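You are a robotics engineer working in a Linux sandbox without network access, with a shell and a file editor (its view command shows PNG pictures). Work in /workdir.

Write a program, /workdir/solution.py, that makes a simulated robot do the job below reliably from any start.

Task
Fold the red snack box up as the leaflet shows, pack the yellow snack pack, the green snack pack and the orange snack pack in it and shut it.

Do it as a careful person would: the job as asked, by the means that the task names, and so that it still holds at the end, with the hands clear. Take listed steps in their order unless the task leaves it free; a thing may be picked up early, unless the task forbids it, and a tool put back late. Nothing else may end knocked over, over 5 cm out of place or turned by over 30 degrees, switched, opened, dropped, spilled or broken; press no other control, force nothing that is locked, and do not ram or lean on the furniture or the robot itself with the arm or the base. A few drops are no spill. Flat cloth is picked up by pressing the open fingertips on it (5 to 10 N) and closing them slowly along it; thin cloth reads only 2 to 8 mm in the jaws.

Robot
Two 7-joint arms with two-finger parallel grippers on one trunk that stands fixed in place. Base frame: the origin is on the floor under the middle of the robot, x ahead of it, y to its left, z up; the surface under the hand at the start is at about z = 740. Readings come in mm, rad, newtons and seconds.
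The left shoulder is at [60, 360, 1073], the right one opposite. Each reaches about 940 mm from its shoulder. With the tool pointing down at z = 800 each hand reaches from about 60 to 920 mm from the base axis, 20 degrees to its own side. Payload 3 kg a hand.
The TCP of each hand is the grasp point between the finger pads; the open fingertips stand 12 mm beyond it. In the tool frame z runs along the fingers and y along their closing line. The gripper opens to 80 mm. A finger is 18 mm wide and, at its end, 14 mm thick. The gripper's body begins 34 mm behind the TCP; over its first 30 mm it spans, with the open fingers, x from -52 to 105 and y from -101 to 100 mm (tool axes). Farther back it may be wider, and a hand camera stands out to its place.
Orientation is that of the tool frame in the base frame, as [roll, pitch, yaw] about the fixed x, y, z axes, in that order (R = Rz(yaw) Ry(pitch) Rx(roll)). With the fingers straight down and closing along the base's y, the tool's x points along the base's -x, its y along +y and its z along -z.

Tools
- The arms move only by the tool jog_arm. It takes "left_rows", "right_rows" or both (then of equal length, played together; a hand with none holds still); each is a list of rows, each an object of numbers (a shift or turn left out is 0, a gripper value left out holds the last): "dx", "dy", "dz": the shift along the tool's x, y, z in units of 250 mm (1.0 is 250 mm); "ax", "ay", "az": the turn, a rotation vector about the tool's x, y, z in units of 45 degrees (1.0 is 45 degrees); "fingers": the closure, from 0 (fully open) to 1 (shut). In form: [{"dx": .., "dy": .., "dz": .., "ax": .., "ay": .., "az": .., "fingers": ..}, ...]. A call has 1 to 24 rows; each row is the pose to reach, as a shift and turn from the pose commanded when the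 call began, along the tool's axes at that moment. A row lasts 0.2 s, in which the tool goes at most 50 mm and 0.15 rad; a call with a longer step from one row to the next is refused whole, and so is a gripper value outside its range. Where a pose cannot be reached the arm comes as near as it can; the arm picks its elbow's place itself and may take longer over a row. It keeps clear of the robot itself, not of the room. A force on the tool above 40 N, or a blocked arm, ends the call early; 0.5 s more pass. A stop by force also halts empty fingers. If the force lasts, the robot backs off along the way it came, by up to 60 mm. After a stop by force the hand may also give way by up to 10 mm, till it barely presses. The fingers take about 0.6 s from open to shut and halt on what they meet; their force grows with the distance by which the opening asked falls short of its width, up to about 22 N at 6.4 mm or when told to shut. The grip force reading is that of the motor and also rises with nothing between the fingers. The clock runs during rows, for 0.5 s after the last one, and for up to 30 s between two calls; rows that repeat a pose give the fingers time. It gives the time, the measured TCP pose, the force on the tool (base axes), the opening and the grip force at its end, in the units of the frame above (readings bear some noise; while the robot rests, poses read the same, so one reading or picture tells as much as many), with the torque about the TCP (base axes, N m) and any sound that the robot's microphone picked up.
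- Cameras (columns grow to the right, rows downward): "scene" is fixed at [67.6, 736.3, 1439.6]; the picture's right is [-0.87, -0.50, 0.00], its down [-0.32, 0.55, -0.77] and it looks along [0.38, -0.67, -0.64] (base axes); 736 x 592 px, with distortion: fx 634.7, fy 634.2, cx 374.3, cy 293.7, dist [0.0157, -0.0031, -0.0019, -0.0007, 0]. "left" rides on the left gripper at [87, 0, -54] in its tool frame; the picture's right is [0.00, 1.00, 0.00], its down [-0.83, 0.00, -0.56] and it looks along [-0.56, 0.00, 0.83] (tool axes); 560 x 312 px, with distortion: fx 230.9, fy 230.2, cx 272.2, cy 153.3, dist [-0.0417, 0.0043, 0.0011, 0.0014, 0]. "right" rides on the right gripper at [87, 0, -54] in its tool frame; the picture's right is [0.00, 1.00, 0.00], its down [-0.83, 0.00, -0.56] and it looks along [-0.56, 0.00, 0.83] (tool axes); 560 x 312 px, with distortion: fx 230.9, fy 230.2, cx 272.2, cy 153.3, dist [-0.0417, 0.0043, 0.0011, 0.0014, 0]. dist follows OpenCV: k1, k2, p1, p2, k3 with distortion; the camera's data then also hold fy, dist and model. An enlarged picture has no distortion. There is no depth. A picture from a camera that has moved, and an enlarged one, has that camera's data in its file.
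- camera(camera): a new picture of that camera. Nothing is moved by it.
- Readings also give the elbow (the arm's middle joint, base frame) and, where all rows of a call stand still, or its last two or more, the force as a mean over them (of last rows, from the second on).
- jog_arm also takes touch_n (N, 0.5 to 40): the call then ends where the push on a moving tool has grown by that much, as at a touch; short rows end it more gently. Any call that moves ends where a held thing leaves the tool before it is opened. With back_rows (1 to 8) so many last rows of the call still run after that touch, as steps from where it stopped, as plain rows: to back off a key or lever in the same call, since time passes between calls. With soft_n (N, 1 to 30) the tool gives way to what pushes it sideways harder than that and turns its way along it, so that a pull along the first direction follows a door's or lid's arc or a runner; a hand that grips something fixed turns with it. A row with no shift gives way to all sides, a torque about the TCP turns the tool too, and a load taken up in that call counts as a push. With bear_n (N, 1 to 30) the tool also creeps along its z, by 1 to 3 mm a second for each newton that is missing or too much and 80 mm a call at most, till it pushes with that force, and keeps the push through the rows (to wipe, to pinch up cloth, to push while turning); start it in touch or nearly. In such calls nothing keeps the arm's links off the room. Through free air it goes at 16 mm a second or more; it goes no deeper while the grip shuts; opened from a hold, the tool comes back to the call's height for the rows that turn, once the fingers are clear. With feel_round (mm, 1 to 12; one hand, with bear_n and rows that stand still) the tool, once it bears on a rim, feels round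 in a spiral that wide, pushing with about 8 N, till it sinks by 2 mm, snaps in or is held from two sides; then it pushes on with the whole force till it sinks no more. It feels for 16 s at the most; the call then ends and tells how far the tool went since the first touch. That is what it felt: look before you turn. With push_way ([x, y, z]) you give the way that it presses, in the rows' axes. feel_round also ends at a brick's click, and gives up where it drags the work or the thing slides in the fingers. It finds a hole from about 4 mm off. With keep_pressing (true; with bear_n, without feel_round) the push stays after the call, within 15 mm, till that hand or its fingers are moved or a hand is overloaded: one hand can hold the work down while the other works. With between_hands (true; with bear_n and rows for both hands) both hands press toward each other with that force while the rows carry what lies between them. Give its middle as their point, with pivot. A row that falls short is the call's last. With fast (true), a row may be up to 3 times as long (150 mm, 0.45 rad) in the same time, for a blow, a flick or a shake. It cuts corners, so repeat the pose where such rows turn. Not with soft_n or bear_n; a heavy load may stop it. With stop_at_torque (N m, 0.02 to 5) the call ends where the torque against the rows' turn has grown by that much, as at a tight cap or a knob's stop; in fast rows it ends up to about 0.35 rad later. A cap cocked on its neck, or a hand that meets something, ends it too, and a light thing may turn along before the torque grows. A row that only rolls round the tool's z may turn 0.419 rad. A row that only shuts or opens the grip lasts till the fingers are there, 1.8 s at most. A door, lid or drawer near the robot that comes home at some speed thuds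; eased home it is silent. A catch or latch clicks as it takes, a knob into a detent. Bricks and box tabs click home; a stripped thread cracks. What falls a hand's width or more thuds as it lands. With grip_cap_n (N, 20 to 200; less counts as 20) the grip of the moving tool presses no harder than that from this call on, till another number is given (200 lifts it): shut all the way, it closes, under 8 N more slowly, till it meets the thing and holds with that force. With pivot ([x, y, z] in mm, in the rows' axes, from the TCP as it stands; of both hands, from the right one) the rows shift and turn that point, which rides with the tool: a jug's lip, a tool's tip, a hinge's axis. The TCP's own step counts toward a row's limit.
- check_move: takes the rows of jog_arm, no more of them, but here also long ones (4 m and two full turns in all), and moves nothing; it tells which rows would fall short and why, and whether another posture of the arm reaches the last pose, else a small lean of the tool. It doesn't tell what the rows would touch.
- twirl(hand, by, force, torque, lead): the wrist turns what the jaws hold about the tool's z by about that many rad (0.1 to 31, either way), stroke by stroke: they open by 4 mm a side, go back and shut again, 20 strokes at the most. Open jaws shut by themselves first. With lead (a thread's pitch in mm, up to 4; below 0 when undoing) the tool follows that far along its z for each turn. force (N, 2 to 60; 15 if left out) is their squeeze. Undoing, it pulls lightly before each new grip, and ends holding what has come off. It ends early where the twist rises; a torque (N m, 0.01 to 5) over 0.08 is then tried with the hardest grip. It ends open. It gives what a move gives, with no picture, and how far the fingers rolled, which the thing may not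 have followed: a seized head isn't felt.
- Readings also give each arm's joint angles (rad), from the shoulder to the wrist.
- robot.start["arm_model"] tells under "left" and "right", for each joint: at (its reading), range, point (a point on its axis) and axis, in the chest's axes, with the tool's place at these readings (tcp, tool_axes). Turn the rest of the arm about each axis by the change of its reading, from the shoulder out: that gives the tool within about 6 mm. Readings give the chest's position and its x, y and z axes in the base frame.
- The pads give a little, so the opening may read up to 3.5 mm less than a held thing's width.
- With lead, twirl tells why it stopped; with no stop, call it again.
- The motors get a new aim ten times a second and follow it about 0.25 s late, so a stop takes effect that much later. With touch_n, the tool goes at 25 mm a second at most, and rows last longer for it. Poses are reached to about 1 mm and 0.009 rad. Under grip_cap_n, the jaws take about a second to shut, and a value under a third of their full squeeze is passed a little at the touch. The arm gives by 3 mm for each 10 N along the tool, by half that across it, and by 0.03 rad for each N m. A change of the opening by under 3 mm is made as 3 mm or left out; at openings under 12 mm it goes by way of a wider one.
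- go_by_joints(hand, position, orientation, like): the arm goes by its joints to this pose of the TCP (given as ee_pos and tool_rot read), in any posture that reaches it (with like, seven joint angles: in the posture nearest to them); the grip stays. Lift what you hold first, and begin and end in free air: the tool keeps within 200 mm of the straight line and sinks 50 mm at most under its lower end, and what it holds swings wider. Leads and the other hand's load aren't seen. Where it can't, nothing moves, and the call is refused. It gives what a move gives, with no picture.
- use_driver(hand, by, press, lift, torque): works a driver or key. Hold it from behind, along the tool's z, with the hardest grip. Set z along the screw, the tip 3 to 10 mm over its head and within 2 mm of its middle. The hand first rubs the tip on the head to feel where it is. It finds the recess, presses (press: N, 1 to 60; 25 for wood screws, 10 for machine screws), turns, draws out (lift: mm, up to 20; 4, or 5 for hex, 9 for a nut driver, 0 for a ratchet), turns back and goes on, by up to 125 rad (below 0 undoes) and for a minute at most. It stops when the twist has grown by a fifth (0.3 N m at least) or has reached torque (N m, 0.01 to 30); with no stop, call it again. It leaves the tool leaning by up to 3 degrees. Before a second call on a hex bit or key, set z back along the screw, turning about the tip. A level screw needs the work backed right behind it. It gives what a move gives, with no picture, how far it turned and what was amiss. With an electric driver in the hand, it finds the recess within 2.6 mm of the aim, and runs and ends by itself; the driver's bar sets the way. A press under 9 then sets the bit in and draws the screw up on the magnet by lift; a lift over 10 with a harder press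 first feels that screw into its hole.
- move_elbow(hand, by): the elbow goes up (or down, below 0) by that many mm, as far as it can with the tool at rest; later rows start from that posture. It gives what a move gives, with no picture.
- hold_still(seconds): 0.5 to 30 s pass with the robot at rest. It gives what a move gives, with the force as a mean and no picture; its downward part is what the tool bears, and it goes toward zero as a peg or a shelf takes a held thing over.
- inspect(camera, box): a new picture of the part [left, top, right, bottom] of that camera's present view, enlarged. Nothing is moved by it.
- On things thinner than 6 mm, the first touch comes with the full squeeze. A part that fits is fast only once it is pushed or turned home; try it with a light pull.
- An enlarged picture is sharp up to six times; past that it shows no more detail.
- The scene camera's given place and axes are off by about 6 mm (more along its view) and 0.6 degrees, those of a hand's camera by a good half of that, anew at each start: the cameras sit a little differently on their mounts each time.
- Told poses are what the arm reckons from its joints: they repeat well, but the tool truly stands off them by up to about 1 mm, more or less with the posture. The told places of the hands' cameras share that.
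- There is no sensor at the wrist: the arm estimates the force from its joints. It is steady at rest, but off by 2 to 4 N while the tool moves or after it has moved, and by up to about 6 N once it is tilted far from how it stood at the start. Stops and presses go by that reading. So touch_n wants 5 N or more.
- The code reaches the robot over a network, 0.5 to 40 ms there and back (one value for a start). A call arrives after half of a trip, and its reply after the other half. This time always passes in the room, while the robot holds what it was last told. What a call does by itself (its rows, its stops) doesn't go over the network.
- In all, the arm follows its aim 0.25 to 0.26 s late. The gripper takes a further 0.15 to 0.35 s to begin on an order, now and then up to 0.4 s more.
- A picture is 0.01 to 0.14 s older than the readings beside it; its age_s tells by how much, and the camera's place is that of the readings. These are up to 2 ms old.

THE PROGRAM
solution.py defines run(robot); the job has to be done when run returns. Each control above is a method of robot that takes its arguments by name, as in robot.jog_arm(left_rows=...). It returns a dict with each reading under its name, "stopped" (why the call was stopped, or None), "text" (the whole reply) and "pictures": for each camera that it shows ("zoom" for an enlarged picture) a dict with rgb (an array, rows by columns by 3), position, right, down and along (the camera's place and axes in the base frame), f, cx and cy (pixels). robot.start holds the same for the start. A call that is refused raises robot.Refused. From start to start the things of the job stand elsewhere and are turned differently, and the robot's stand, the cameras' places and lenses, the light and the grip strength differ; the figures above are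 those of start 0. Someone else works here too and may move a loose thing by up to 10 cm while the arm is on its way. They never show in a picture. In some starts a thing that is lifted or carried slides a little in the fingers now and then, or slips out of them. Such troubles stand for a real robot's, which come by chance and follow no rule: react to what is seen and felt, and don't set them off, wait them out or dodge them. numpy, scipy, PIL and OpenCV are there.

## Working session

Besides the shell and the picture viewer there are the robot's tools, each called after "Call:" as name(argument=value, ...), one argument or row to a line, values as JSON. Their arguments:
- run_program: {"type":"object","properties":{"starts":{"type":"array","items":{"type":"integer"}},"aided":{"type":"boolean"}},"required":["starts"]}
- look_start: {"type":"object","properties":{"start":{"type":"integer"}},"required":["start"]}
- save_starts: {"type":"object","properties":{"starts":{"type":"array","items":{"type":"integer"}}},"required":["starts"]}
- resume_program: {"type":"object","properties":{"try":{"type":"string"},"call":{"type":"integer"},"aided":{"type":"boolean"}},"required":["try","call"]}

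Start 0 reads:
t: 0.0
left_ee_pos: [599.4, 176.4, 1075.2]
left_tool_rot: [-3.142, 0.0, 3.142]
left_ft_force: [0.0, 0.0, 0.0]
left_ft_torque: [0.0, 0.0, 0.0]
left_opening: 80.0
left_grasp_force: 0.1
left_joint angles: [0.22, 0.063, 0.112, 1.979, -0.007, 1.1, 0.333]
left_elbow: [156.9, 329.0, 1383.0]
right_ee_pos: [457.6, -319.2, 1007.4]
right_tool_rot: [3.14, 0.0, 3.137]
right_ft_force: [0.0, 0.0, 0.0]
right_ft_torque: [0.0, 0.0, 0.0]
right_opening: 80.0
right_grasp_force: 0.0
right_joint angles: [0.023, -0.367, 0.079, 2.632, 0.038, 0.874, 0.077]
right_elbow: [23.9, -353.9, 1397.8]
chest position: [-0.0, -0.1, 1072.9]
chest axes: [[1.0, 0.0004, 0.0], [-0.0004, 1.0, 0.0], [0.0, 0.0, 1.0]]
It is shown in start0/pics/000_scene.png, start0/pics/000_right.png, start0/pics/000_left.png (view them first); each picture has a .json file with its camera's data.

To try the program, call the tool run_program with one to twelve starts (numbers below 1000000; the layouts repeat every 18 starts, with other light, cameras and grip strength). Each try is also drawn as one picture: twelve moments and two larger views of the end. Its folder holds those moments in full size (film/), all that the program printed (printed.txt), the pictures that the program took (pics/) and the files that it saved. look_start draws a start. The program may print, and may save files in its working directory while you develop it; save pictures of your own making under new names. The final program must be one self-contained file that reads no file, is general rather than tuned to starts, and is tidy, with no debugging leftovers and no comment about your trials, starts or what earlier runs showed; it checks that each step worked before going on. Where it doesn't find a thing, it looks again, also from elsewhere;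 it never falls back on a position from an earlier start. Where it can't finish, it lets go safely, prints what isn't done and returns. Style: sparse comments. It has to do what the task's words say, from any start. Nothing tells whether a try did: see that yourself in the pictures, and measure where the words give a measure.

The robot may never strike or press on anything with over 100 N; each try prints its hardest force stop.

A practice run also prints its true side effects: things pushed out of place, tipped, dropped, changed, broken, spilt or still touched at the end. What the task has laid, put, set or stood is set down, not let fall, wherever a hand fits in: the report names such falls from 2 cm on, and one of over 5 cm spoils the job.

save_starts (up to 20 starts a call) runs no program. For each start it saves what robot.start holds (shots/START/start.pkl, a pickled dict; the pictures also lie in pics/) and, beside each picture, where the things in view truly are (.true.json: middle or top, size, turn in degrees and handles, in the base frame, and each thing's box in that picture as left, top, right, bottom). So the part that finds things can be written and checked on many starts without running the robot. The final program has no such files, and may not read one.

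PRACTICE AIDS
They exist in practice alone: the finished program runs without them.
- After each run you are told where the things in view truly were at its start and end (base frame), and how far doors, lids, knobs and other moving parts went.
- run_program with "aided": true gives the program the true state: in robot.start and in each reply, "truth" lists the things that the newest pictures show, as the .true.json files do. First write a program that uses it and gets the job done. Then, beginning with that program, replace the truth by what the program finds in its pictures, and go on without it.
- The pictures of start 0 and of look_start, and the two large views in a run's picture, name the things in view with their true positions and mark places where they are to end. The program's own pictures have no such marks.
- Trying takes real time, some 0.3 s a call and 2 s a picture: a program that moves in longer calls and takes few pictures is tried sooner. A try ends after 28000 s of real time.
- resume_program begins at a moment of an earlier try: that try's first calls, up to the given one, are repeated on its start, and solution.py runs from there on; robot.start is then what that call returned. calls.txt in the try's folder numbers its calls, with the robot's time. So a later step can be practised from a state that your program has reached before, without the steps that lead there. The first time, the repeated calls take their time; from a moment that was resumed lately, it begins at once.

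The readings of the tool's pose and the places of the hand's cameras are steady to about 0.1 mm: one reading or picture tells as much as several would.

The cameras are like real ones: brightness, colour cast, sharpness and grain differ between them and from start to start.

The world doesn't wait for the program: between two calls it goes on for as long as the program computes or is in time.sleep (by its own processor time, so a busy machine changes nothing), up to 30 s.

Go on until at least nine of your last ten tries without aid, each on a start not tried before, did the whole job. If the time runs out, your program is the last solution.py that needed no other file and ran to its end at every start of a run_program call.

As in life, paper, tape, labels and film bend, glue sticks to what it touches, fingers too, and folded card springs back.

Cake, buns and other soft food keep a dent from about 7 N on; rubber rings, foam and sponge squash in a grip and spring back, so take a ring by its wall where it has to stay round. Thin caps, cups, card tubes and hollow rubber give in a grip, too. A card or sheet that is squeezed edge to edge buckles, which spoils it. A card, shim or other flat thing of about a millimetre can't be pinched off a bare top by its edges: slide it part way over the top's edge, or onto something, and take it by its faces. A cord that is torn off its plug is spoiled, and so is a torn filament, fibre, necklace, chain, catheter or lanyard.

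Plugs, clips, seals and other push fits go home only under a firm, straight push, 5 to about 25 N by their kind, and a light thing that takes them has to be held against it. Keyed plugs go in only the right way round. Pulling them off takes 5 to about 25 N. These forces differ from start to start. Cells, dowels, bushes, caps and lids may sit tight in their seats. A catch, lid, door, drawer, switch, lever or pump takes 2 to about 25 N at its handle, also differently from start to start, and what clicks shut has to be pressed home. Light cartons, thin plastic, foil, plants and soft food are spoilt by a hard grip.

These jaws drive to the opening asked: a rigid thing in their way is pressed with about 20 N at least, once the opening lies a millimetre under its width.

```bash
cd /workdir; ls -laR . | head -50; cat start0/pics/*.json; nproc; free -g; python3 -c "import cv2, scipy, numpy; print(cv2.__version__, scipy.__version__, numpy.__version__)"
```

```text
.:
total 16
drwxr-xr-x  4 agent agent 4096 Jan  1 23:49 .
drwxr-xr-x 22 root  root  4096 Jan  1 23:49 ..
drwxr-xr-x  2 agent agent 4096 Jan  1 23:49 pics
drwxr-xr-x  3 agent agent 4096 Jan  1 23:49 start0

./pics:
total 8
drwxr-xr-x 2 agent agent 4096 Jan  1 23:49 .
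drwxr-xr-x 4 agent agent 4096 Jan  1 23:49 ..

./start0:
total 12
drwxr-xr-x 3 agent agent 4096 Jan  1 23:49 .
drwxr-xr-x 4 agent agent 4096 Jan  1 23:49 ..
drwxr-xr-x 2 agent agent 4096 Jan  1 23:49 pics

./start0/pics:
total 1120
drwxr-xr-x 2 agent agent   4096 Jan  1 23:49 .
drwxr-xr-x 3 agent agent   4096 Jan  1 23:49 ..
-rw-r--r-- 1 agent agent    268 Jan  1  1970 000_left.json
-rw-r--r-- 1 agent agent 267249 Jan  1  1970 000_left.png
-rw-r--r-- 1 agent agent    270 Jan  1  1970 000_right.json
-rw-r--r-- 1 agent agent 245488 Jan  1  1970 000_right.png
-rw-r--r-- 1 agent agent    276 Jan  1  1970 000_scene.json
-rw-r--r-- 1 agent agent 607521 Jan  1  1970 000_scene.png
{"position": [512.7, 174.8, 1129.1], "right": [0.0007, 1.0, -0.0], "down": [0.827, -0.0005, 0.5622], "along": [0.5622, -0.0004, -0.827], "f": 230.9, "cx": 272.2, "cy": 153.3, "fy": 230.2, "dist": [-0.0417, 0.0043, 0.0011, 0.0014, 0], "model": "radial", "age_s": 0.023}{"position": [372.6, -318.7, 1060.9], "right": [0.0054, 1.0, 0.002], "down": [0.8271, -0.0056, 0.562], "along": [0.562, -0.0014, -0.8271], "f": 230.9, "cx": 272.2, "cy": 153.3, "fy": 230.2, "dist": [-0.0417, 0.0043, 0.0011, 0.0014, 0], "model": "radial", "age_s": 0.037}{"position": [67.6, 736.3, 1439.6], "right": [-0.8676, -0.4972, 0.0], "down": [-0.3176, 0.5542, -0.7694], "along": [0.3826, -0.6676, -0.6387], "f": 634.7, "cx": 374.3, "cy": 293.7, "fy": 634.2, "dist": [0.0157, -0.0031, -0.0019, -0.0007, 0], "model": "radial", "age_s": 0.103}2
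               total        used        free      shared  buff/cache   available
Mem:               3           0           3           0           0           3
Swap:              0           0           0
4.12.0 1.16.1 2.3.5
```

View /workdir/start0/pics/000_scene.png

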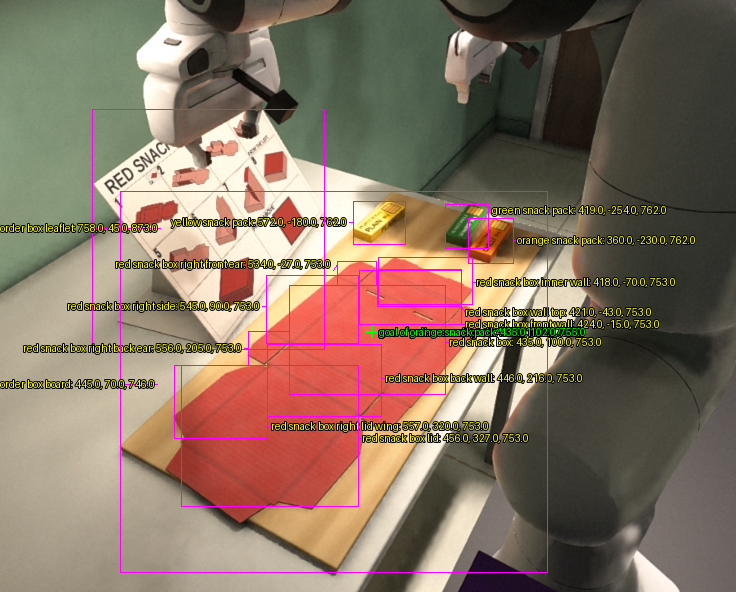

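View /workdir/start0/pics/000_right.png

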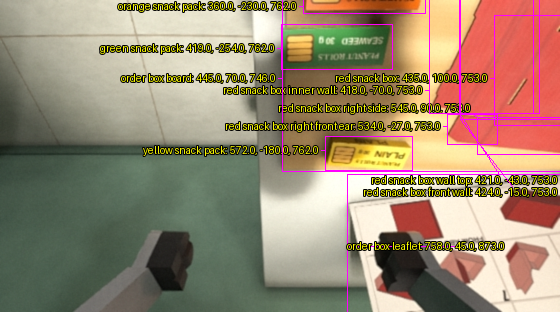

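View /workdir/start0/pics/000_left.png

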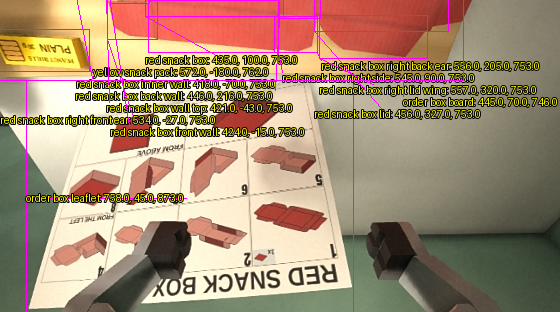

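Call:
save_starts(
  starts=[0,1,2,3,4,5,6,7,8,9,10,11,12,13,14,15,16,17],
)

```text
shots/0: start.pkl, pics/000_scene.true.json, pics/000_right.true.json, pics/000_left.true.json
shots/1: start.pkl, pics/000_scene.true.json, pics/000_right.true.json, pics/000_left.true.json
shots/2: start.pkl, pics/000_scene.true.json, pics/000_right.true.json, pics/000_left.true.json
shots/3: start.pkl, pics/000_scene.true.json, pics/000_right.true.json, pics/000_left.true.json
shots/4: start.pkl, pics/000_scene.true.json, pics/000_right.true.json, pics/000_left.true.json
shots/5: start.pkl, pics/000_scene.true.json, pics/000_right.true.json, pics/000_left.true.json
shots/6: start.pkl, pics/000_scene.true.json, pics/000_right.true.json, pics/000_left.true.json
shots/7: start.pkl, pics/000_scene.true.json, pics/000_right.true.json, pics/000_left.true.json
shots/8: start.pkl, pics/000_scene.true.json, pics/000_right.true.json, pics/000_left.true.json
shots/9: start.pkl, pics/000_scene.true.json, pics/000_right.true.json, pics/000_left.true.json
shots/10: start.pkl, pics/000_scene.true.json, pics/000_right.true.json, pics/000_left.true.json
shots/11: start.pkl, pics/000_scene.true.json, pics/000_right.true.json, pics/000_left.true.json
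shots/12: start.pkl, pics/000_scene.true.json, pics/000_right.true.json, pics/000_left.true.json
shots/13: start.pkl, pics/000_scene.true.json, pics/000_right.true.json, pics/000_left.true.json
shots/14: start.pkl, pics/000_scene.true.json, pics/000_right.true.json, pics/000_left.true.json
shots/15: start.pkl, pics/000_scene.true.json, pics/000_right.true.json, pics/000_left.true.json
shots/16: start.pkl, pics/000_scene.true.json, pics/000_right.true.json, pics/000_left.true.json
shots/17: start.pkl, pics/000_scene.true.json, pics/000_right.true.json, pics/000_left.true.json
```

```bash
cd /workdir; ls shots/0 shots/0/pics; cat shots/0/pics/000_scene.true.json; echo; python3 -c "
import pickle
d=pickle.load(open('shots/0/start.pkl','rb'))
for k,v in d.items():
    if k=='pictures':
        for c,p in v.items(): print(c,{a:(b if a!='rgb' else b.shape) for a,b in p.items()})
    else: print(k,':',v)
"
```

```text
shots/0:
pics
start.pkl

shots/0/pics:
000_left.json
000_left.png
000_left.true.json
000_right.json
000_right.png
000_right.true.json
000_scene.json
000_scene.png
000_scene.true.json
{"time_s": 0.0, "things": [{"name": "red snack box", "centre": [435.0, 100.0, 753.0], "size": [173.0, 183.0, 3.0], "yaw": -5.0, "tilt": 0, "foot_top_z": [752.0, 755.0], "box": [289, 285, 445, 394]}, {"name": "yellow snack pack", "centre": [572.0, -180.0, 762.0], "size": [120.0, 42.0, 20.0], "yaw": -95.0, "tilt": 0, "foot_top_z": [752.0, 772.0], "box": [353, 201, 405, 244]}, {"name": "red snack box inside", "top": [435.0, 102.0, 755.0], "size": [146.0, 146.0], "yaw": -5.0}, {"name": "green snack pack", "centre": [419.0, -254.0, 762.0], "size": [120.0, 42.0, 20.0], "yaw": -88.0, "tilt": 0, "foot_top_z": [752.0, 772.0], "box": [445, 204, 488, 248]}, {"name": "orange snack pack", "centre":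 [360.0, -230.0, 762.0], "size": [120.0, 42.0, 20.0], "yaw": -89.0, "tilt": 0, "foot_top_z": [752.0, 772.0], "box": [468, 218, 513, 263]}, {"name": "order box leaflet", "centre": [758.0, 45.0, 873.0], "size": [420.0, 193.0, 265.0], "yaw": -79.0, "tilt": 0, "foot_top_z": [740.0, 1005.0], "box": [92, 109, 324, 349]}, {"name": "red snack box right back ear", "centre": [556.0, 205.0, 753.0], "handles": [[554.0, 226.0, 753.0]], "moves": "turns", "axis": [1.0, -0.1, 0.0], "pivot": [554.0, 178.0, 753.0], "now": 0.0, "shut_open": [90.0, 0.0], "box": [248, 331, 289, 365]}, {"name": "red snack box right side", "centre": [545.0, 90.0, 753.0], "moves": "turns", "axis": [-0.1, -1.0, 0.0], "pivot": [521.0, 92.0, 753.0], "now": 0.0, "shut_open": [90.0, 0.0], "box": [266, 275, 358, 343]}, {"name": "red snack box right lid wing", "centre": [557.0, 320.0, 753.0], "handles": [[572.0, 330.0, 753.0]], "moves": "turns", "axis": [-0.1, -1.0, 0.0], "pivot": [538.0, 319.0, 753.0], "now": 0.0, "shut_open": [90.0, 0.0], "box": [174, 365, 267, 438]}, {"name": "red snack box inner wall", "centre": [418.0, -70.0, 753.0], "handles": [[417.0, -86.0, 753.0]], "moves": "turns", "axis": [-1.0, 0.1, 0.0], "pivot": [421.0, -46.0, 753.0], "now": 0.0, "shut_open": [90.0, 0.0], "box": [378, 257, 472, 304]}, {"name": "red snack box back wall", "centre": [446.0, 216.0, 753.0], "moves": "turns", "axis": [1.0, -0.1, 0.0], "pivot": [444.0, 192.0, 753.0], "now": -0.0, "shut_open": [90.0, 0.0], "box": [267, 344, 381, 416]}, {"name": "red snack box wall top", "centre": [421.0, -43.0, 753.0], "moves": "turns", "axis": [-1.0, 0.1, 0.0], "pivot": [421.0, -39.0, 753.0], "now": -0.0, "shut_open": [90.0, 0.0], "box": [377, 269, 461, 306]}, {"name": "order box board", "centre": [445.0, 70.0, 746.0], "size": [760.0, 340.0, 12.0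], "yaw": -90.0, "tilt": 0, "foot_top_z": [740.0, 752.0], "box": [120, 191, 547, 572]}, {"name": "red snack box lid", "centre": [456.0, 327.0, 753.0], "moves": "turns", "axis": [1.0, -0.1, 0.0], "pivot": [448.0, 240.0, 753.0], "now": 0.0, "shut_open": [90.0, 0.0], "box": [181, 365, 358, 506]}, {"name": "red snack box right front ear", "centre": [534.0, -27.0, 753.0], "handles": [[528.0, -49.0, 753.0]], "moves": "turns", "axis": [-1.0, 0.1, 0.0], "pivot": [538.0, 2.0, 753.0], "now": -0.0, "shut_open": [90.0, 0.0], "box": [337, 261, 376, 285]}, {"name": "red snack box front wall", "centre": [424.0, -15.0, 753.0], "moves": "turns", "axis": [-1.0, 0.1, 0.0], "pivot": [426.0, 9.0, 753.0], "now": -0.0, "shut_open": [90.0, 0.0], "box": [359, 270, 461, 324]}]}
stopped : None
text : t: 0.0
left_ee_pos: [599.4, 176.4, 1075.2]
left_tool_rot: [-3.142, 0.0, 3.142]
left_ft_force: [0.0, 0.0, 0.0]
left_ft_torque: [0.0, 0.0, 0.0]
left_opening: 80.0
left_grasp_force: 0.1
left_joint angles: [0.22, 0.063, 0.112, 1.979, -0.007, 1.1, 0.333]
left_elbow: [156.9, 329.0, 1383.0]
right_ee_pos: [457.6, -319.2, 1007.4]
right_tool_rot: [3.14, 0.0, 3.137]
right_ft_force: [0.0, 0.0, 0.0]
right_ft_torque: [0.0, 0.0, 0.0]
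right_opening: 80.0
right_grasp_force: 0.0
right_joint angles: [0.023, -0.367, 0.079, 2.632, 0.038, 0.874, 0.077]
right_elbow: [23.9, -353.9, 1397.8]
chest position: [-0.0, -0.1, 1072.9]
chest axes: [[1.0, 0.0004, 0.0], [-0.0004, 1.0, 0.0], [0.0, 0.0, 1.0]]
t : 0.0
left_ee_pos : [599.4, 176.4, 1075.2]
left_tool_rot : [-3.142, 0.0, 3.142]
left_ft_force : [0.0, 0.0, 0.0]
left_ft_torque : [0.0, 0.0, 0.0]
left_opening : 80.0
left_grasp_force : 0.1
left_joint angles : [0.22, 0.063, 0.112, 1.979, -0.007, 1.1, 0.333]
left_elbow : [156.9, 329.0, 1383.0]
right_ee_pos : [457.6, -319.2, 1007.4]
right_tool_rot : [3.14, 0.0, 3.137]
right_ft_force : [0.0, 0.0, 0.0]
right_ft_torque : [0.0, 0.0, 0.0]
right_opening : 80.0
right_grasp_force : 0.0
right_joint angles : [0.023, -0.367, 0.079, 2.632, 0.038, 0.874, 0.077]
right_elbow : [23.9, -353.9, 1397.8]
chest position : [-0.0, -0.1, 1072.9]
chest axes : [[1.0, 0.0004, 0.0], [-0.0004, 1.0, 0.0], [0.0, 0.0, 1.0]]
scene {'position': array([  67.6,  736.3, 1439.6]), 'right': array([-0.8676, -0.4972,  0.    ]), 'down': array([-0.3176,  0.5542, -0.7694]), 'along': array([ 0.3826, -0.6676, -0.6387]), 'f': 634.7, 'cx': 374.3, 'cy': 293.7, 'fy': 634.2, 'dist': array([ 0.0157, -0.0031, -0.0019, -0.0007,  0.    ]), 'model': 'radial', 'age_s': 0.103, 'rgb': (592, 736, 3)}
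right {'position': array([ 372.6, -318.7, 1060.9]), 'right': array([0.0054, 1.    , 0.002 ]), 'down': array([ 0.8271, -0.0056,  0.562 ]), 'along': array([ 0.562 , -0.0014, -0.8271]), 'f': 230.9, 'cx': 272.2, 'cy': 153.3, 'fy': 230.2, 'dist': array([-0.0417,  0.0043,  0.0011,  0.0014,  0.    ]), 'model': 'radial', 'age_s': 0.037, 'rgb': (312, 560, 3)}
left {'position': array([ 512.7,  174.8, 1129.1]), 'right': array([ 7.e-04,  1.e+00, -0.e+00]), 'down': array([ 8.270e-01, -5.000e-04,  5.622e-01]), 'along': array([ 5.622e-01, -4.000e-04, -8.270e-01]), 'f': 230.9, 'cx': 272.2, 'cy': 153.3, 'fy': 230.2, 'dist': array([-0.0417,  0.0043,  0.0011,  0.0014,  0.    ]), 'model': 'radial', 'age_s': 0.023, 'rgb': (312, 560, 3)}
arm_model : {'left': {'at': [0.21904, 0.06318, 0.11135, 1.97973, -0.00768, 1.09903, 0.33371], 'range': [[-2.86234, 2.86234], [-1.72788, 1.72788], [-2.86234, 2.86234], [0.10472, 3.03687], [-2.86234, 2.86234], [-0.57596, 3.12414], [-3.64774, 2.07694]], 'point': [[60.0, 360.0, 0.0], [60.0, 360.0, 0.0], [79.5, 355.7, 315.4], [157.4, 328.9, 310.2], [516.2, 205.2, 209.2], [516.2, 205.2, 209.2], [599.3, 176.3, 102.2]], 'axis': [[0.0, 0.0, -1.0], [0.2174, 0.9761, 0.0], [-0.0617, 0.0137, -0.998], [0.3243, 0.9459, -0.007], [-0.8416, 0.2919, 0.4544], [0.3276, 0.9448, -0.0002], [0.0001, 0.0002, 1.0]], 'slides': [False, False, False, False, False, False, False], 'tcp': [599.3, 176.3, 2.2], 'tool_axes': [[-1.0, 0.0, 0.0001], [0.0, 1.0, -0.0002], [-0.0001, -0.0002, -1.0]]}, 'right': {'at': [0.02251, -0.36565, 0.07906, 2.63213, 0.03927, 0.87493, 0.07627], 'range': [[-2.86234, 2.86234], [-1.72788, 1.72788], [-2.86234, 2.86234], [0.10472, 3.03687], [-2.86234, 2.86234], [-0.57596, 3.12414], [-3.64774, 2.07694]], 'point': [[60.0, -360.0, 0.0], [60.0, -360.0, 0.0], [-53.0, -362.5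, 295.1], [23.7, -354.3, 324.5], [370.0, -326.0, 141.5], [370.0, -326.0, 141.5], [457.7, -319.6, 34.4]], 'axis': [[0.0, 0.0, 1.0], [-0.0225, 0.9997, 0.0], [-0.3575, -0.008, 0.9339], [-0.0961, 0.995, -0.0282], [0.7652, 0.0557, -0.6414], [-0.0711, 0.9975, 0.0019], [-0.0005, 0.0018, -1.0]], 'slides': [False, False, False, False, False, False, False], 'tcp': [457.7, -319.4, -65.6], 'tool_axes': [[-1.0, 0.0051, 0.0006], [0.0051, 1.0, 0.0018], [-0.0005, 0.0018, -1.0]]}}
```

View /workdir/shots/0/pics/000_scene.png

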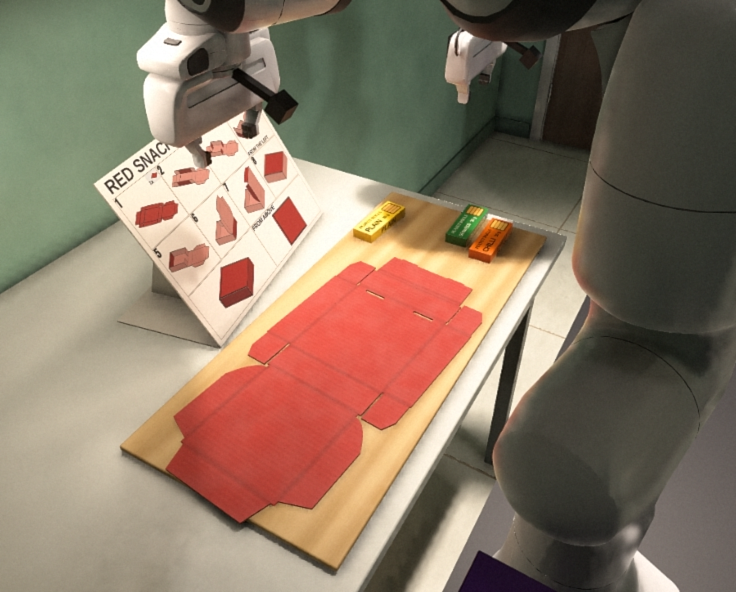

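```bash
cd /workdir; python3 -c "
import json,pickle
import numpy as np
from PIL import Image
for s in range(18):
    T={}
    for c in ['scene','left','right']:
        for t in json.load(open(f'shots/{s}/pics/000_{c}.true.json'))['things']:
            T[t['name']]=t
    d=pickle.load(open(f'shots/{s}/start.pkl','rb'))
    print(s,d['left_ee_pos'],d['right_ee_pos'],d['chest position'],d['pictures']['scene']['position'])
    for n,t in sorted(T.items()):
        if 'moves' not in t and 'inside' not in n: print('   ',n,t.get('centre',t.get('top')),t['size'],t['yaw'])
    print('   ',[n[14:] for n in T if 'moves' in T[n]])
ims=[Image.open(f'shots/{s}/pics/000_scene.png').resize((490,394)) for s in range(18)]
for k in range(2):
    W=Image.new('RGB',(490*3,394*3))
    for i in range(9): W.paste(ims[k*9+i],((i%3)*490,(i//3)*394))
    W.save(f'/tmp/m{k}.png')
"
```

```text
0 [599.4, 176.4, 1075.2] [457.6, -319.2, 1007.4] [-0.0, -0.1, 1072.9] [  67.6  736.3 1439.6]
    green snack pack [419.0, -254.0, 762.0] [120.0, 42.0, 20.0] -88.0
    orange snack pack [360.0, -230.0, 762.0] [120.0, 42.0, 20.0] -89.0
    order box board [445.0, 70.0, 746.0] [760.0, 340.0, 12.0] -90.0
    order box leaflet [758.0, 45.0, 873.0] [420.0, 193.0, 265.0] -79.0
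    red snack box [435.0, 100.0, 753.0] [173.0, 183.0, 3.0] -5.0
    yellow snack pack [572.0, -180.0, 762.0] [120.0, 42.0, 20.0] -95.0
    ['right back ear', 'right side', 'right lid wing', 'inner wall', 'back wall', 'wall top', 'lid', 'right front ear', 'front wall']
1 [512.9, 214.0, 1028.4] [561.9, -330.7, 1005.1] [0.1, -0.0, 1073.0] [ -30.6  745.1 1355. ]
    green snack pack [434.0, -172.0, 762.0] [120.0, 42.0, 20.0] -92.0
    orange snack pack [322.0, -156.0, 762.0] [120.0, 42.0, 20.0] -100.0
    order box board [436.0, 128.0, 746.0] [760.0, 340.0, 12.0] -90.0
    red snack box [436.0, 122.0, 753.0] [173.0, 183.0, 3.0] 0.0
    yellow snack pack [596.0, -211.0, 762.0] [120.0, 42.0, 20.0] 39.0
    ['right back ear', 'back wall', 'right side', 'right lid wing', 'lid', 'left back ear', 'left side', 'right front ear', 'front wall', 'left lid wing']
2 [526.7, 430.4, 1079.2] [523.2, -119.0, 1003.7] [-0.0, 0.1, 1073.0] [ -29.4  910.1 1370.5]
    green snack pack [489.0, -92.0, 762.0] [120.0, 42.0, 20.0] -92.0
    orange snack pack [359.0, -80.0, 762.0] [120.0, 42.0, 20.0] -108.0
    red snack box [447.0, 275.0, 753.0] [173.0, 183.0, 3.0] -5.0
    yellow snack pack [596.0, -65.0, 762.0] [120.0, 42.0, 20.0] -53.0
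    ['right back ear', 'right lid wing', 'back wall', 'lid', 'inner wall', 'wall top', 'right side', 'right front ear', 'left lid wing', 'left back ear', 'lid flap']
3 [581.7, 305.2, 1029.0] [568.3, -198.7, 1062.2] [-0.0, 0.1, 1072.9] [ 145.3  -25.3 1805.9]
    green snack pack [431.0, -92.0, 762.0] [120.0, 42.0, 20.0] -92.0
    orange snack pack [294.0, -81.0, 762.0] [120.0, 42.0, 20.0] -100.0
    order box board [432.0, 208.0, 746.0] [760.0, 340.0, 12.0] -90.0
    order box leaflet [800.0, 113.0, 873.0] [420.0, 193.0, 265.0] -72.0
    red snack box [432.0, 202.0, 753.0] [173.0, 183.0, 3.0] 0.0
    yellow snack pack [563.0, -95.0, 762.0] [120.0, 42.0, 20.0] -63.0
    ['right back ear', 'right side', 'right lid wing', 'back wall', 'lid', 'right front ear', 'left back ear', 'front wall', 'lid flap']
4 [405.3, 65.0, 1068.9] [454.3, -355.7, 987.8] [-0.1, -0.1, 1073.0] [ 200.7  723.2 1452.8]
    green snack pack [651.0, -264.0, 762.0] [120.0, 42.0, 20.0] 78.0
    orange snack pack [365.0, -304.0, 762.0] [120.0, 42.0, 20.0] 155.0
    order box board [495.0, 70.0, 746.0] [760.0, 340.0, 12.0] -90.0
    red snack box [495.0, 63.0, 753.0] [173.0, 183.0, 3.0] 0.0
    yellow snack pack [547.0, -252.0, 762.0] [120.0, 42.0, 20.0] 86.0
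    ['left side', 'left back ear', 'left front ear', 'inner wall', 'back wall', 'front wall', 'wall top', 'right side', 'left lid wing', 'right back ear']
5 [509.7, 160.5, 1053.4] [494.8, -216.2, 1004.1] [-0.0, -0.0, 1073.0] [ 298.7  756.8 1536.3]
    green snack pack [720.0, -82.0, 762.0] [120.0, 42.0, 20.0] 11.0
    orange snack pack [479.0, -183.0, 762.0] [120.0, 42.0, 20.0] -68.0
    order box board [636.0, 160.0, 746.0] [760.0, 340.0, 12.0] -91.0
    red snack box [636.0, 153.0, 753.0] [173.0, 183.0, 3.0] -1.0
    yellow snack pack [758.0, -195.0, 762.0] [120.0, 42.0, 20.0] 14.0
    ['left side', 'left back ear', 'left front ear', 'back wall', 'front wall', 'inner wall', 'wall top', 'left lid wing', 'right side', 'lid']
6 [586.8, 235.3, 1007.0] [582.4, -332.8, 1015.2] [0.2, -0.1, 1073.0] [  85.3 -950.4 1504.3]
    green snack pack [539.0, -196.0, 762.0] [120.0, 42.0, 20.0] -92.0
    orange snack pack [438.0, -204.0, 762.0] [120.0, 42.0, 20.0] 179.0
    order box board [538.0, 104.0, 746.0] [760.0, 340.0, 12.0] -90.0
    order box leaflet [839.0, 162.0, 873.0] [420.0, 193.0, 265.0] -91.0
    red snack box [538.0, 97.0, 753.0] [173.0, 183.0, 3.0] 0.0
    yellow snack pack [701.0, -179.0, 762.0] [120.0, 42.0, 20.0] -23.0
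    ['back wall', 'right back ear', 'lid', 'right lid wing', 'right side', 'left back ear', 'left lid wing', 'lid flap', 'left side']
7 [541.1, 189.6, 1070.9] [478.6, -206.5, 1035.1] [-0.1, -0.2, 1073.0] [ -63.1 -248.3 1528.8]
    green snack pack [626.0, -151.0, 758.0] [120.0, 42.0, 20.0] -90.0
    orange snack pack [452.0, -127.0, 762.0] [120.0, 42.0, 20.0] -100.0
    order box board [445.0, 170.0, 746.0] [760.0, 340.0, 12.0] -90.0
    order box leaflet [789.0, 134.0, 873.0] [420.0, 193.0, 265.0] -96.0
    red snack box [445.0, 163.0, 753.0] [173.0, 183.0, 3.0] 0.0
    yellow snack pack [530.0, -130.0, 762.0] [120.0, 42.0, 20.0] -87.0
    ['right side', 'right back ear', 'back wall', 'inner wall', 'right front ear', 'front wall', 'wall top', 'right lid wing', 'left side']
8 [575.5, 266.4, 1058.4] [628.5, -208.9, 1035.6] [-0.1, -0.1, 1073.1] [ 101.7 -564.8 1343.5]
    green snack pack [487.0, -134.0, 762.0] [120.0, 42.0, 20.0] -92.0
    orange snack pack [386.0, -69.0, 762.0] [120.0, 42.0, 20.0] -175.0
    order box board [486.0, 166.0, 746.0] [760.0, 340.0, 12.0] -90.0
    red snack box [486.0, 159.0, 753.0] [173.0, 183.0, 3.0] 0.0
    yellow snack pack [577.0, -191.0, 762.0] [120.0, 42.0, 20.0] 99.0
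    ['right back ear', 'back wall', 'right side', 'right lid wing', 'lid', 'left back ear', 'inner wall', 'right front ear', 'left lid wing', 'left side']
9 [626.1, 203.8, 1080.4] [488.6, -184.1, 1073.8] [0.0, 0.2, 1073.0] [   9.8  782.1 1490.5]
    green snack pack [496.0, -148.0, 762.0] [120.0, 42.0, 20.0] 81.0
    orange snack pack [318.0, -174.0, 762.0] [120.0, 42.0, 20.0] -69.0
    order box board [445.0, 170.0, 746.0] [760.0, 340.0, 12.0] -90.0
    order box leaflet [748.0, 200.0, 873.0] [420.0, 193.0, 265.0] -82.0
    red snack box [445.0, 163.0, 753.0] [173.0, 183.0, 3.0] 0.0
    yellow snack pack [611.0, -149.0, 762.0] [120.0, 42.0, 20.0] 39.0
    ['right side', 'right back ear', 'inner wall', 'right front ear', 'wall top', 'back wall', 'right lid wing', 'front wall', 'lid']
10 [574.8, 228.0, 994.5] [455.2, -168.9, 1082.8] [-0.0, 0.1, 1072.8] [   6.6  691.6 1508. ]
    green snack pack [437.0, -131.0, 762.0] [120.0, 42.0, 20.0] -92.0
    orange snack pack [312.0, -127.0, 762.0] [120.0, 42.0, 20.0] -155.0
    order box board [436.0, 169.0, 746.0] [760.0, 340.0, 12.0] -90.0
    order box leaflet [776.0, 84.0, 873.0] [420.0, 193.0, 265.0] -94.0
    red snack box [436.0, 162.0, 753.0] [173.0, 183.0, 3.0] 0.0
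    yellow snack pack [573.0, -101.0, 762.0] [120.0, 42.0, 20.0] -5.0
    ['right back ear', 'right side', 'back wall', 'right lid wing', 'right front ear', 'lid', 'front wall', 'wall top', 'left back ear']
11 [483.6, 222.3, 1070.2] [587.9, -245.9, 1045.8] [-0.1, -0.1, 1072.8] [  79.3  725.4 1520.3]
    green snack pack [445.0, -130.0, 762.0] [120.0, 42.0, 20.0] -92.0
    orange snack pack [339.0, -179.0, 762.0] [120.0, 42.0, 20.0] 33.0
    order box board [445.0, 170.0, 746.0] [760.0, 340.0, 12.0] -90.0
    red snack box [445.0, 163.0, 753.0] [173.0, 183.0, 3.0] 0.0
    yellow snack pack [532.0, -175.0, 762.0] [120.0, 42.0, 20.0] 108.0
    ['back wall', 'right back ear', 'right side', 'left back ear', 'left side', 'lid', 'front wall', 'right lid wing', 'right front ear', 'wall top']
12 [497.1, 189.0, 999.9] [639.7, -282.6, 1027.5] [-0.0, 0.3, 1073.2] [ 154.6 -169.3 1749.5]
    green snack pack [465.0, -183.0, 762.0] [120.0, 42.0, 20.0] -86.0
    orange snack pack [345.0, -207.0, 762.0] [120.0, 42.0, 20.0] 96.0
    order box board [445.0, 120.0, 746.0] [760.0, 340.0, 12.0] -90.0
    red snack box [445.0, 113.0, 753.0] [173.0, 183.0, 3.0] 0.0
    yellow snack pack [591.0, -181.0, 762.0] [120.0, 42.0, 20.0] -33.0
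    ['back wall', 'right back ear', 'right side', 'lid', 'right lid wing', 'left back ear', 'left side', 'front wall', 'right front ear', 'left lid wing']
13 [613.3, 257.9, 1038.7] [578.3, -224.9, 1084.4] [0.1, -0.1, 1072.8] [ 188.5  853.9 1494.8]
    green snack pack [449.0, -105.0, 762.0] [120.0, 42.0, 20.0] 129.0
    orange snack pack [335.0, -67.0, 762.0] [120.0, 42.0, 20.0] -98.0
    order box board [494.0, 167.0, 746.0] [760.0, 340.0, 12.0] -90.0
    order box leaflet [772.0, 112.0, 873.0] [420.0, 193.0, 265.0] -91.0
    red snack box [494.0, 160.0, 753.0] [173.0, 183.0, 3.0] 0.0
    yellow snack pack [626.0, -181.0, 762.0] [120.0, 42.0, 20.0] 88.0
    ['right back ear', 'right side', 'back wall', 'right lid wing', 'lid', 'right front ear', 'left back ear', 'front wall', 'left side']
14 [457.2, 279.6, 1026.1] [509.8, -187.1, 1043.6] [-0.0, 0.0, 1073.1] [-148.5 -265.7 1532. ]
    green snack pack [458.0, -106.0, 762.0] [120.0, 42.0, 20.0] -82.0
    orange snack pack [310.0, -93.0, 762.0] [120.0, 42.0, 20.0] 71.0
    order box board [445.0, 170.0, 746.0] [760.0, 340.0, 12.0] -90.0
    red snack box [445.0, 163.0, 753.0] [173.0, 183.0, 3.0] 0.0
    yellow snack pack [536.0, -147.0, 762.0] [120.0, 42.0, 20.0] 79.0
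    ['back wall', 'right back ear', 'lid', 'left back ear', 'right lid wing', 'right side', 'left lid wing', 'left side', 'inner wall', 'lid flap']
15 [497.3, 291.3, 990.5] [560.8, -144.8, 1090.2] [0.1, -0.1, 1072.9] [ 329.8 -579.5 1421.9]
    green snack pack [458.0, -53.0, 762.0] [120.0, 42.0, 20.0] 3.0
    orange snack pack [361.0, -113.0, 762.0] [120.0, 42.0, 20.0] -90.0
    order box board [445.0, 220.0, 746.0] [760.0, 340.0, 12.0] -90.0
    red snack box [445.0, 213.0, 753.0] [173.0, 183.0, 3.0] 0.0
    yellow snack pack [603.0, -126.0, 762.0] [120.0, 42.0, 20.0] -65.0
    ['back wall', 'right back ear', 'right side', 'lid', 'right lid wing', 'left back ear', 'left side', 'front wall', 'right front ear', 'left lid wing']
16 [625.9, 290.8, 1075.7] [589.3, -233.3, 1014.5] [-0.1, -0.1, 1073.0] [ 200.1  781.4 1501.1]
    green snack pack [445.0, -180.0, 762.0] [120.0, 42.0, 20.0] -92.0
    orange snack pack [353.0, -150.0, 762.0] [120.0, 42.0, 20.0] -53.0
    order box leaflet [762.0, 83.0, 873.0] [420.0, 193.0, 265.0] -87.0
    red snack box [445.0, 113.0, 753.0] [173.0, 183.0, 3.0] 0.0
    yellow snack pack [574.0, -183.0, 762.0] [120.0, 42.0, 20.0] -148.0
    ['right back ear', 'right lid wing', 'inner wall', 'right front ear', 'wall top', 'lid', 'back wall', 'right side', 'front wall', 'lid flap']
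17 [505.2, 311.0, 1089.1] [602.9, -152.6, 992.8] [0.2, -0.0, 1073.0] [ -31.9 -244.5 1485.7]
    green snack pack [554.0, -160.0, 762.0] [120.0, 42.0, 20.0] 80.0
    orange snack pack [459.0, -28.0, 762.0] [120.0, 42.0, 20.0] -144.0
    order box board [539.0, 168.0, 746.0] [760.0, 340.0, 12.0] -90.0
    red snack box [512.0, 243.0, 753.0] [173.0, 183.0, 3.0] -2.0
    yellow snack pack [623.0, -132.0, 762.0] [120.0, 42.0, 20.0] -87.0
    ['back wall', 'inner wall', 'left back ear', 'left side', 'right back ear', 'wall top', 'right side', 'right front ear', 'lid', 'front wall']
```

View /tmp/m0.png

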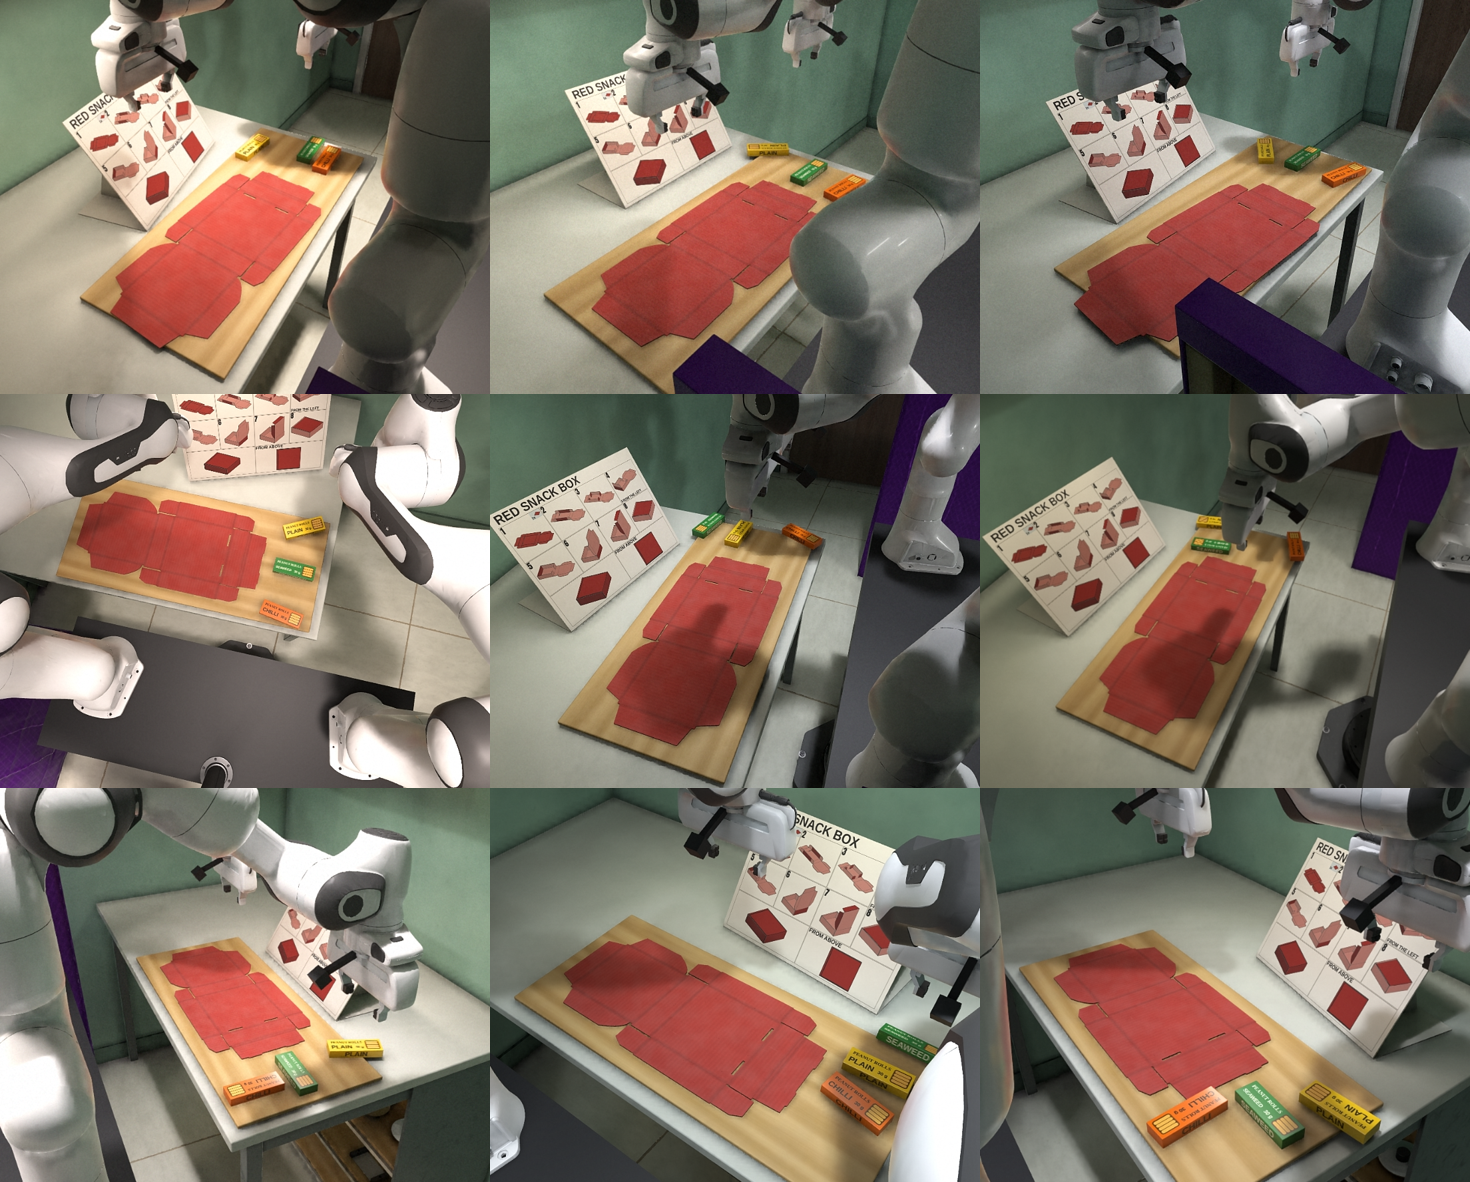

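View /tmp/m1.png

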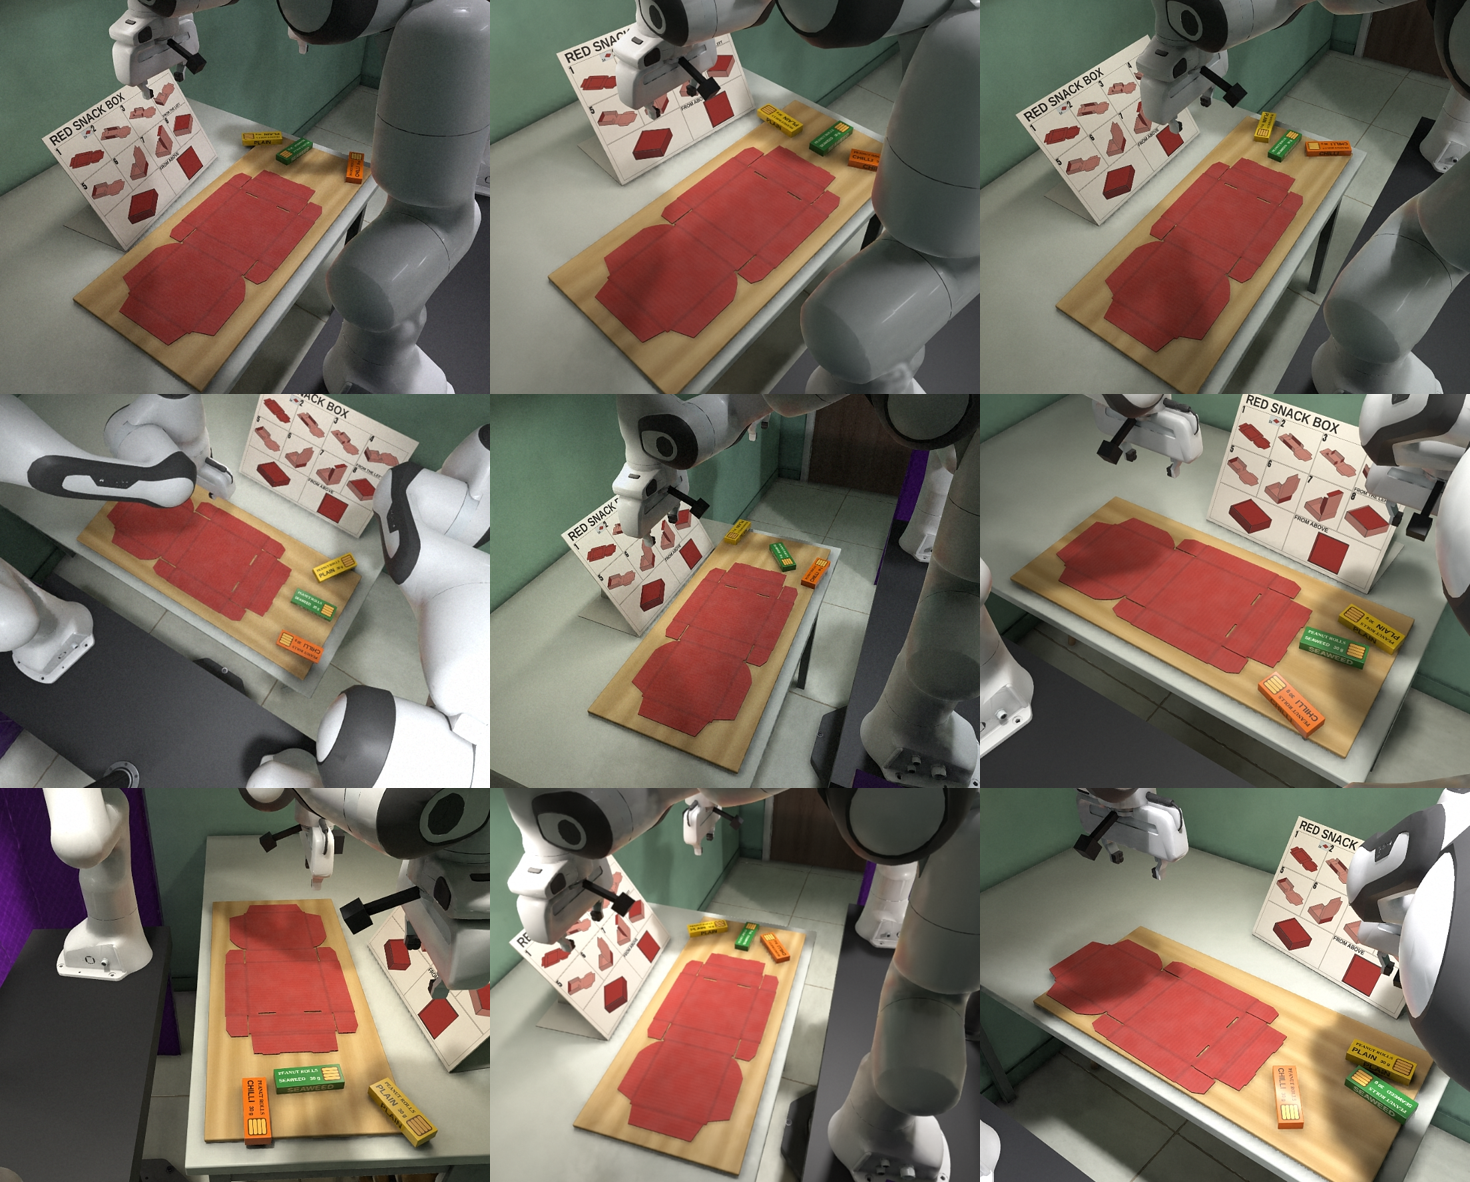

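```bash
cd /workdir; cat > solution.py <<'EOF'
import numpy as np, json
def run(robot):
    print(robot.start.get('truth'))
    r=robot.inspect(camera='scene', box=[0,70,300,350])
    print(r['text'])
    print({k:v for k,v in r['pictures']['zoom'].items() if k!='rgb'}, r['pictures']['zoom']['rgb'].shape)
    r=robot.inspect(camera='scene', box=[10,110,160,230])
    r=robot.inspect(camera='scene', box=[130,70,280,190])
    r=robot.inspect(camera='scene', box=[50,180,200,300])
    r=robot.inspect(camera='scene', box=[160,130,310,250])
    r=robot.inspect(camera='scene', box=[240,230,460,420])
    r=robot.inspect(camera='scene', box=[140,380,400,560])
    r=robot.jog_arm(left_rows=[{'dx':0.1},{'dx':0.2}])
    print(r['text'])
    print(r.keys(), r['pictures'].keys())
    print([m for m in dir(robot)])
EOF
```

```text
(no output)
```

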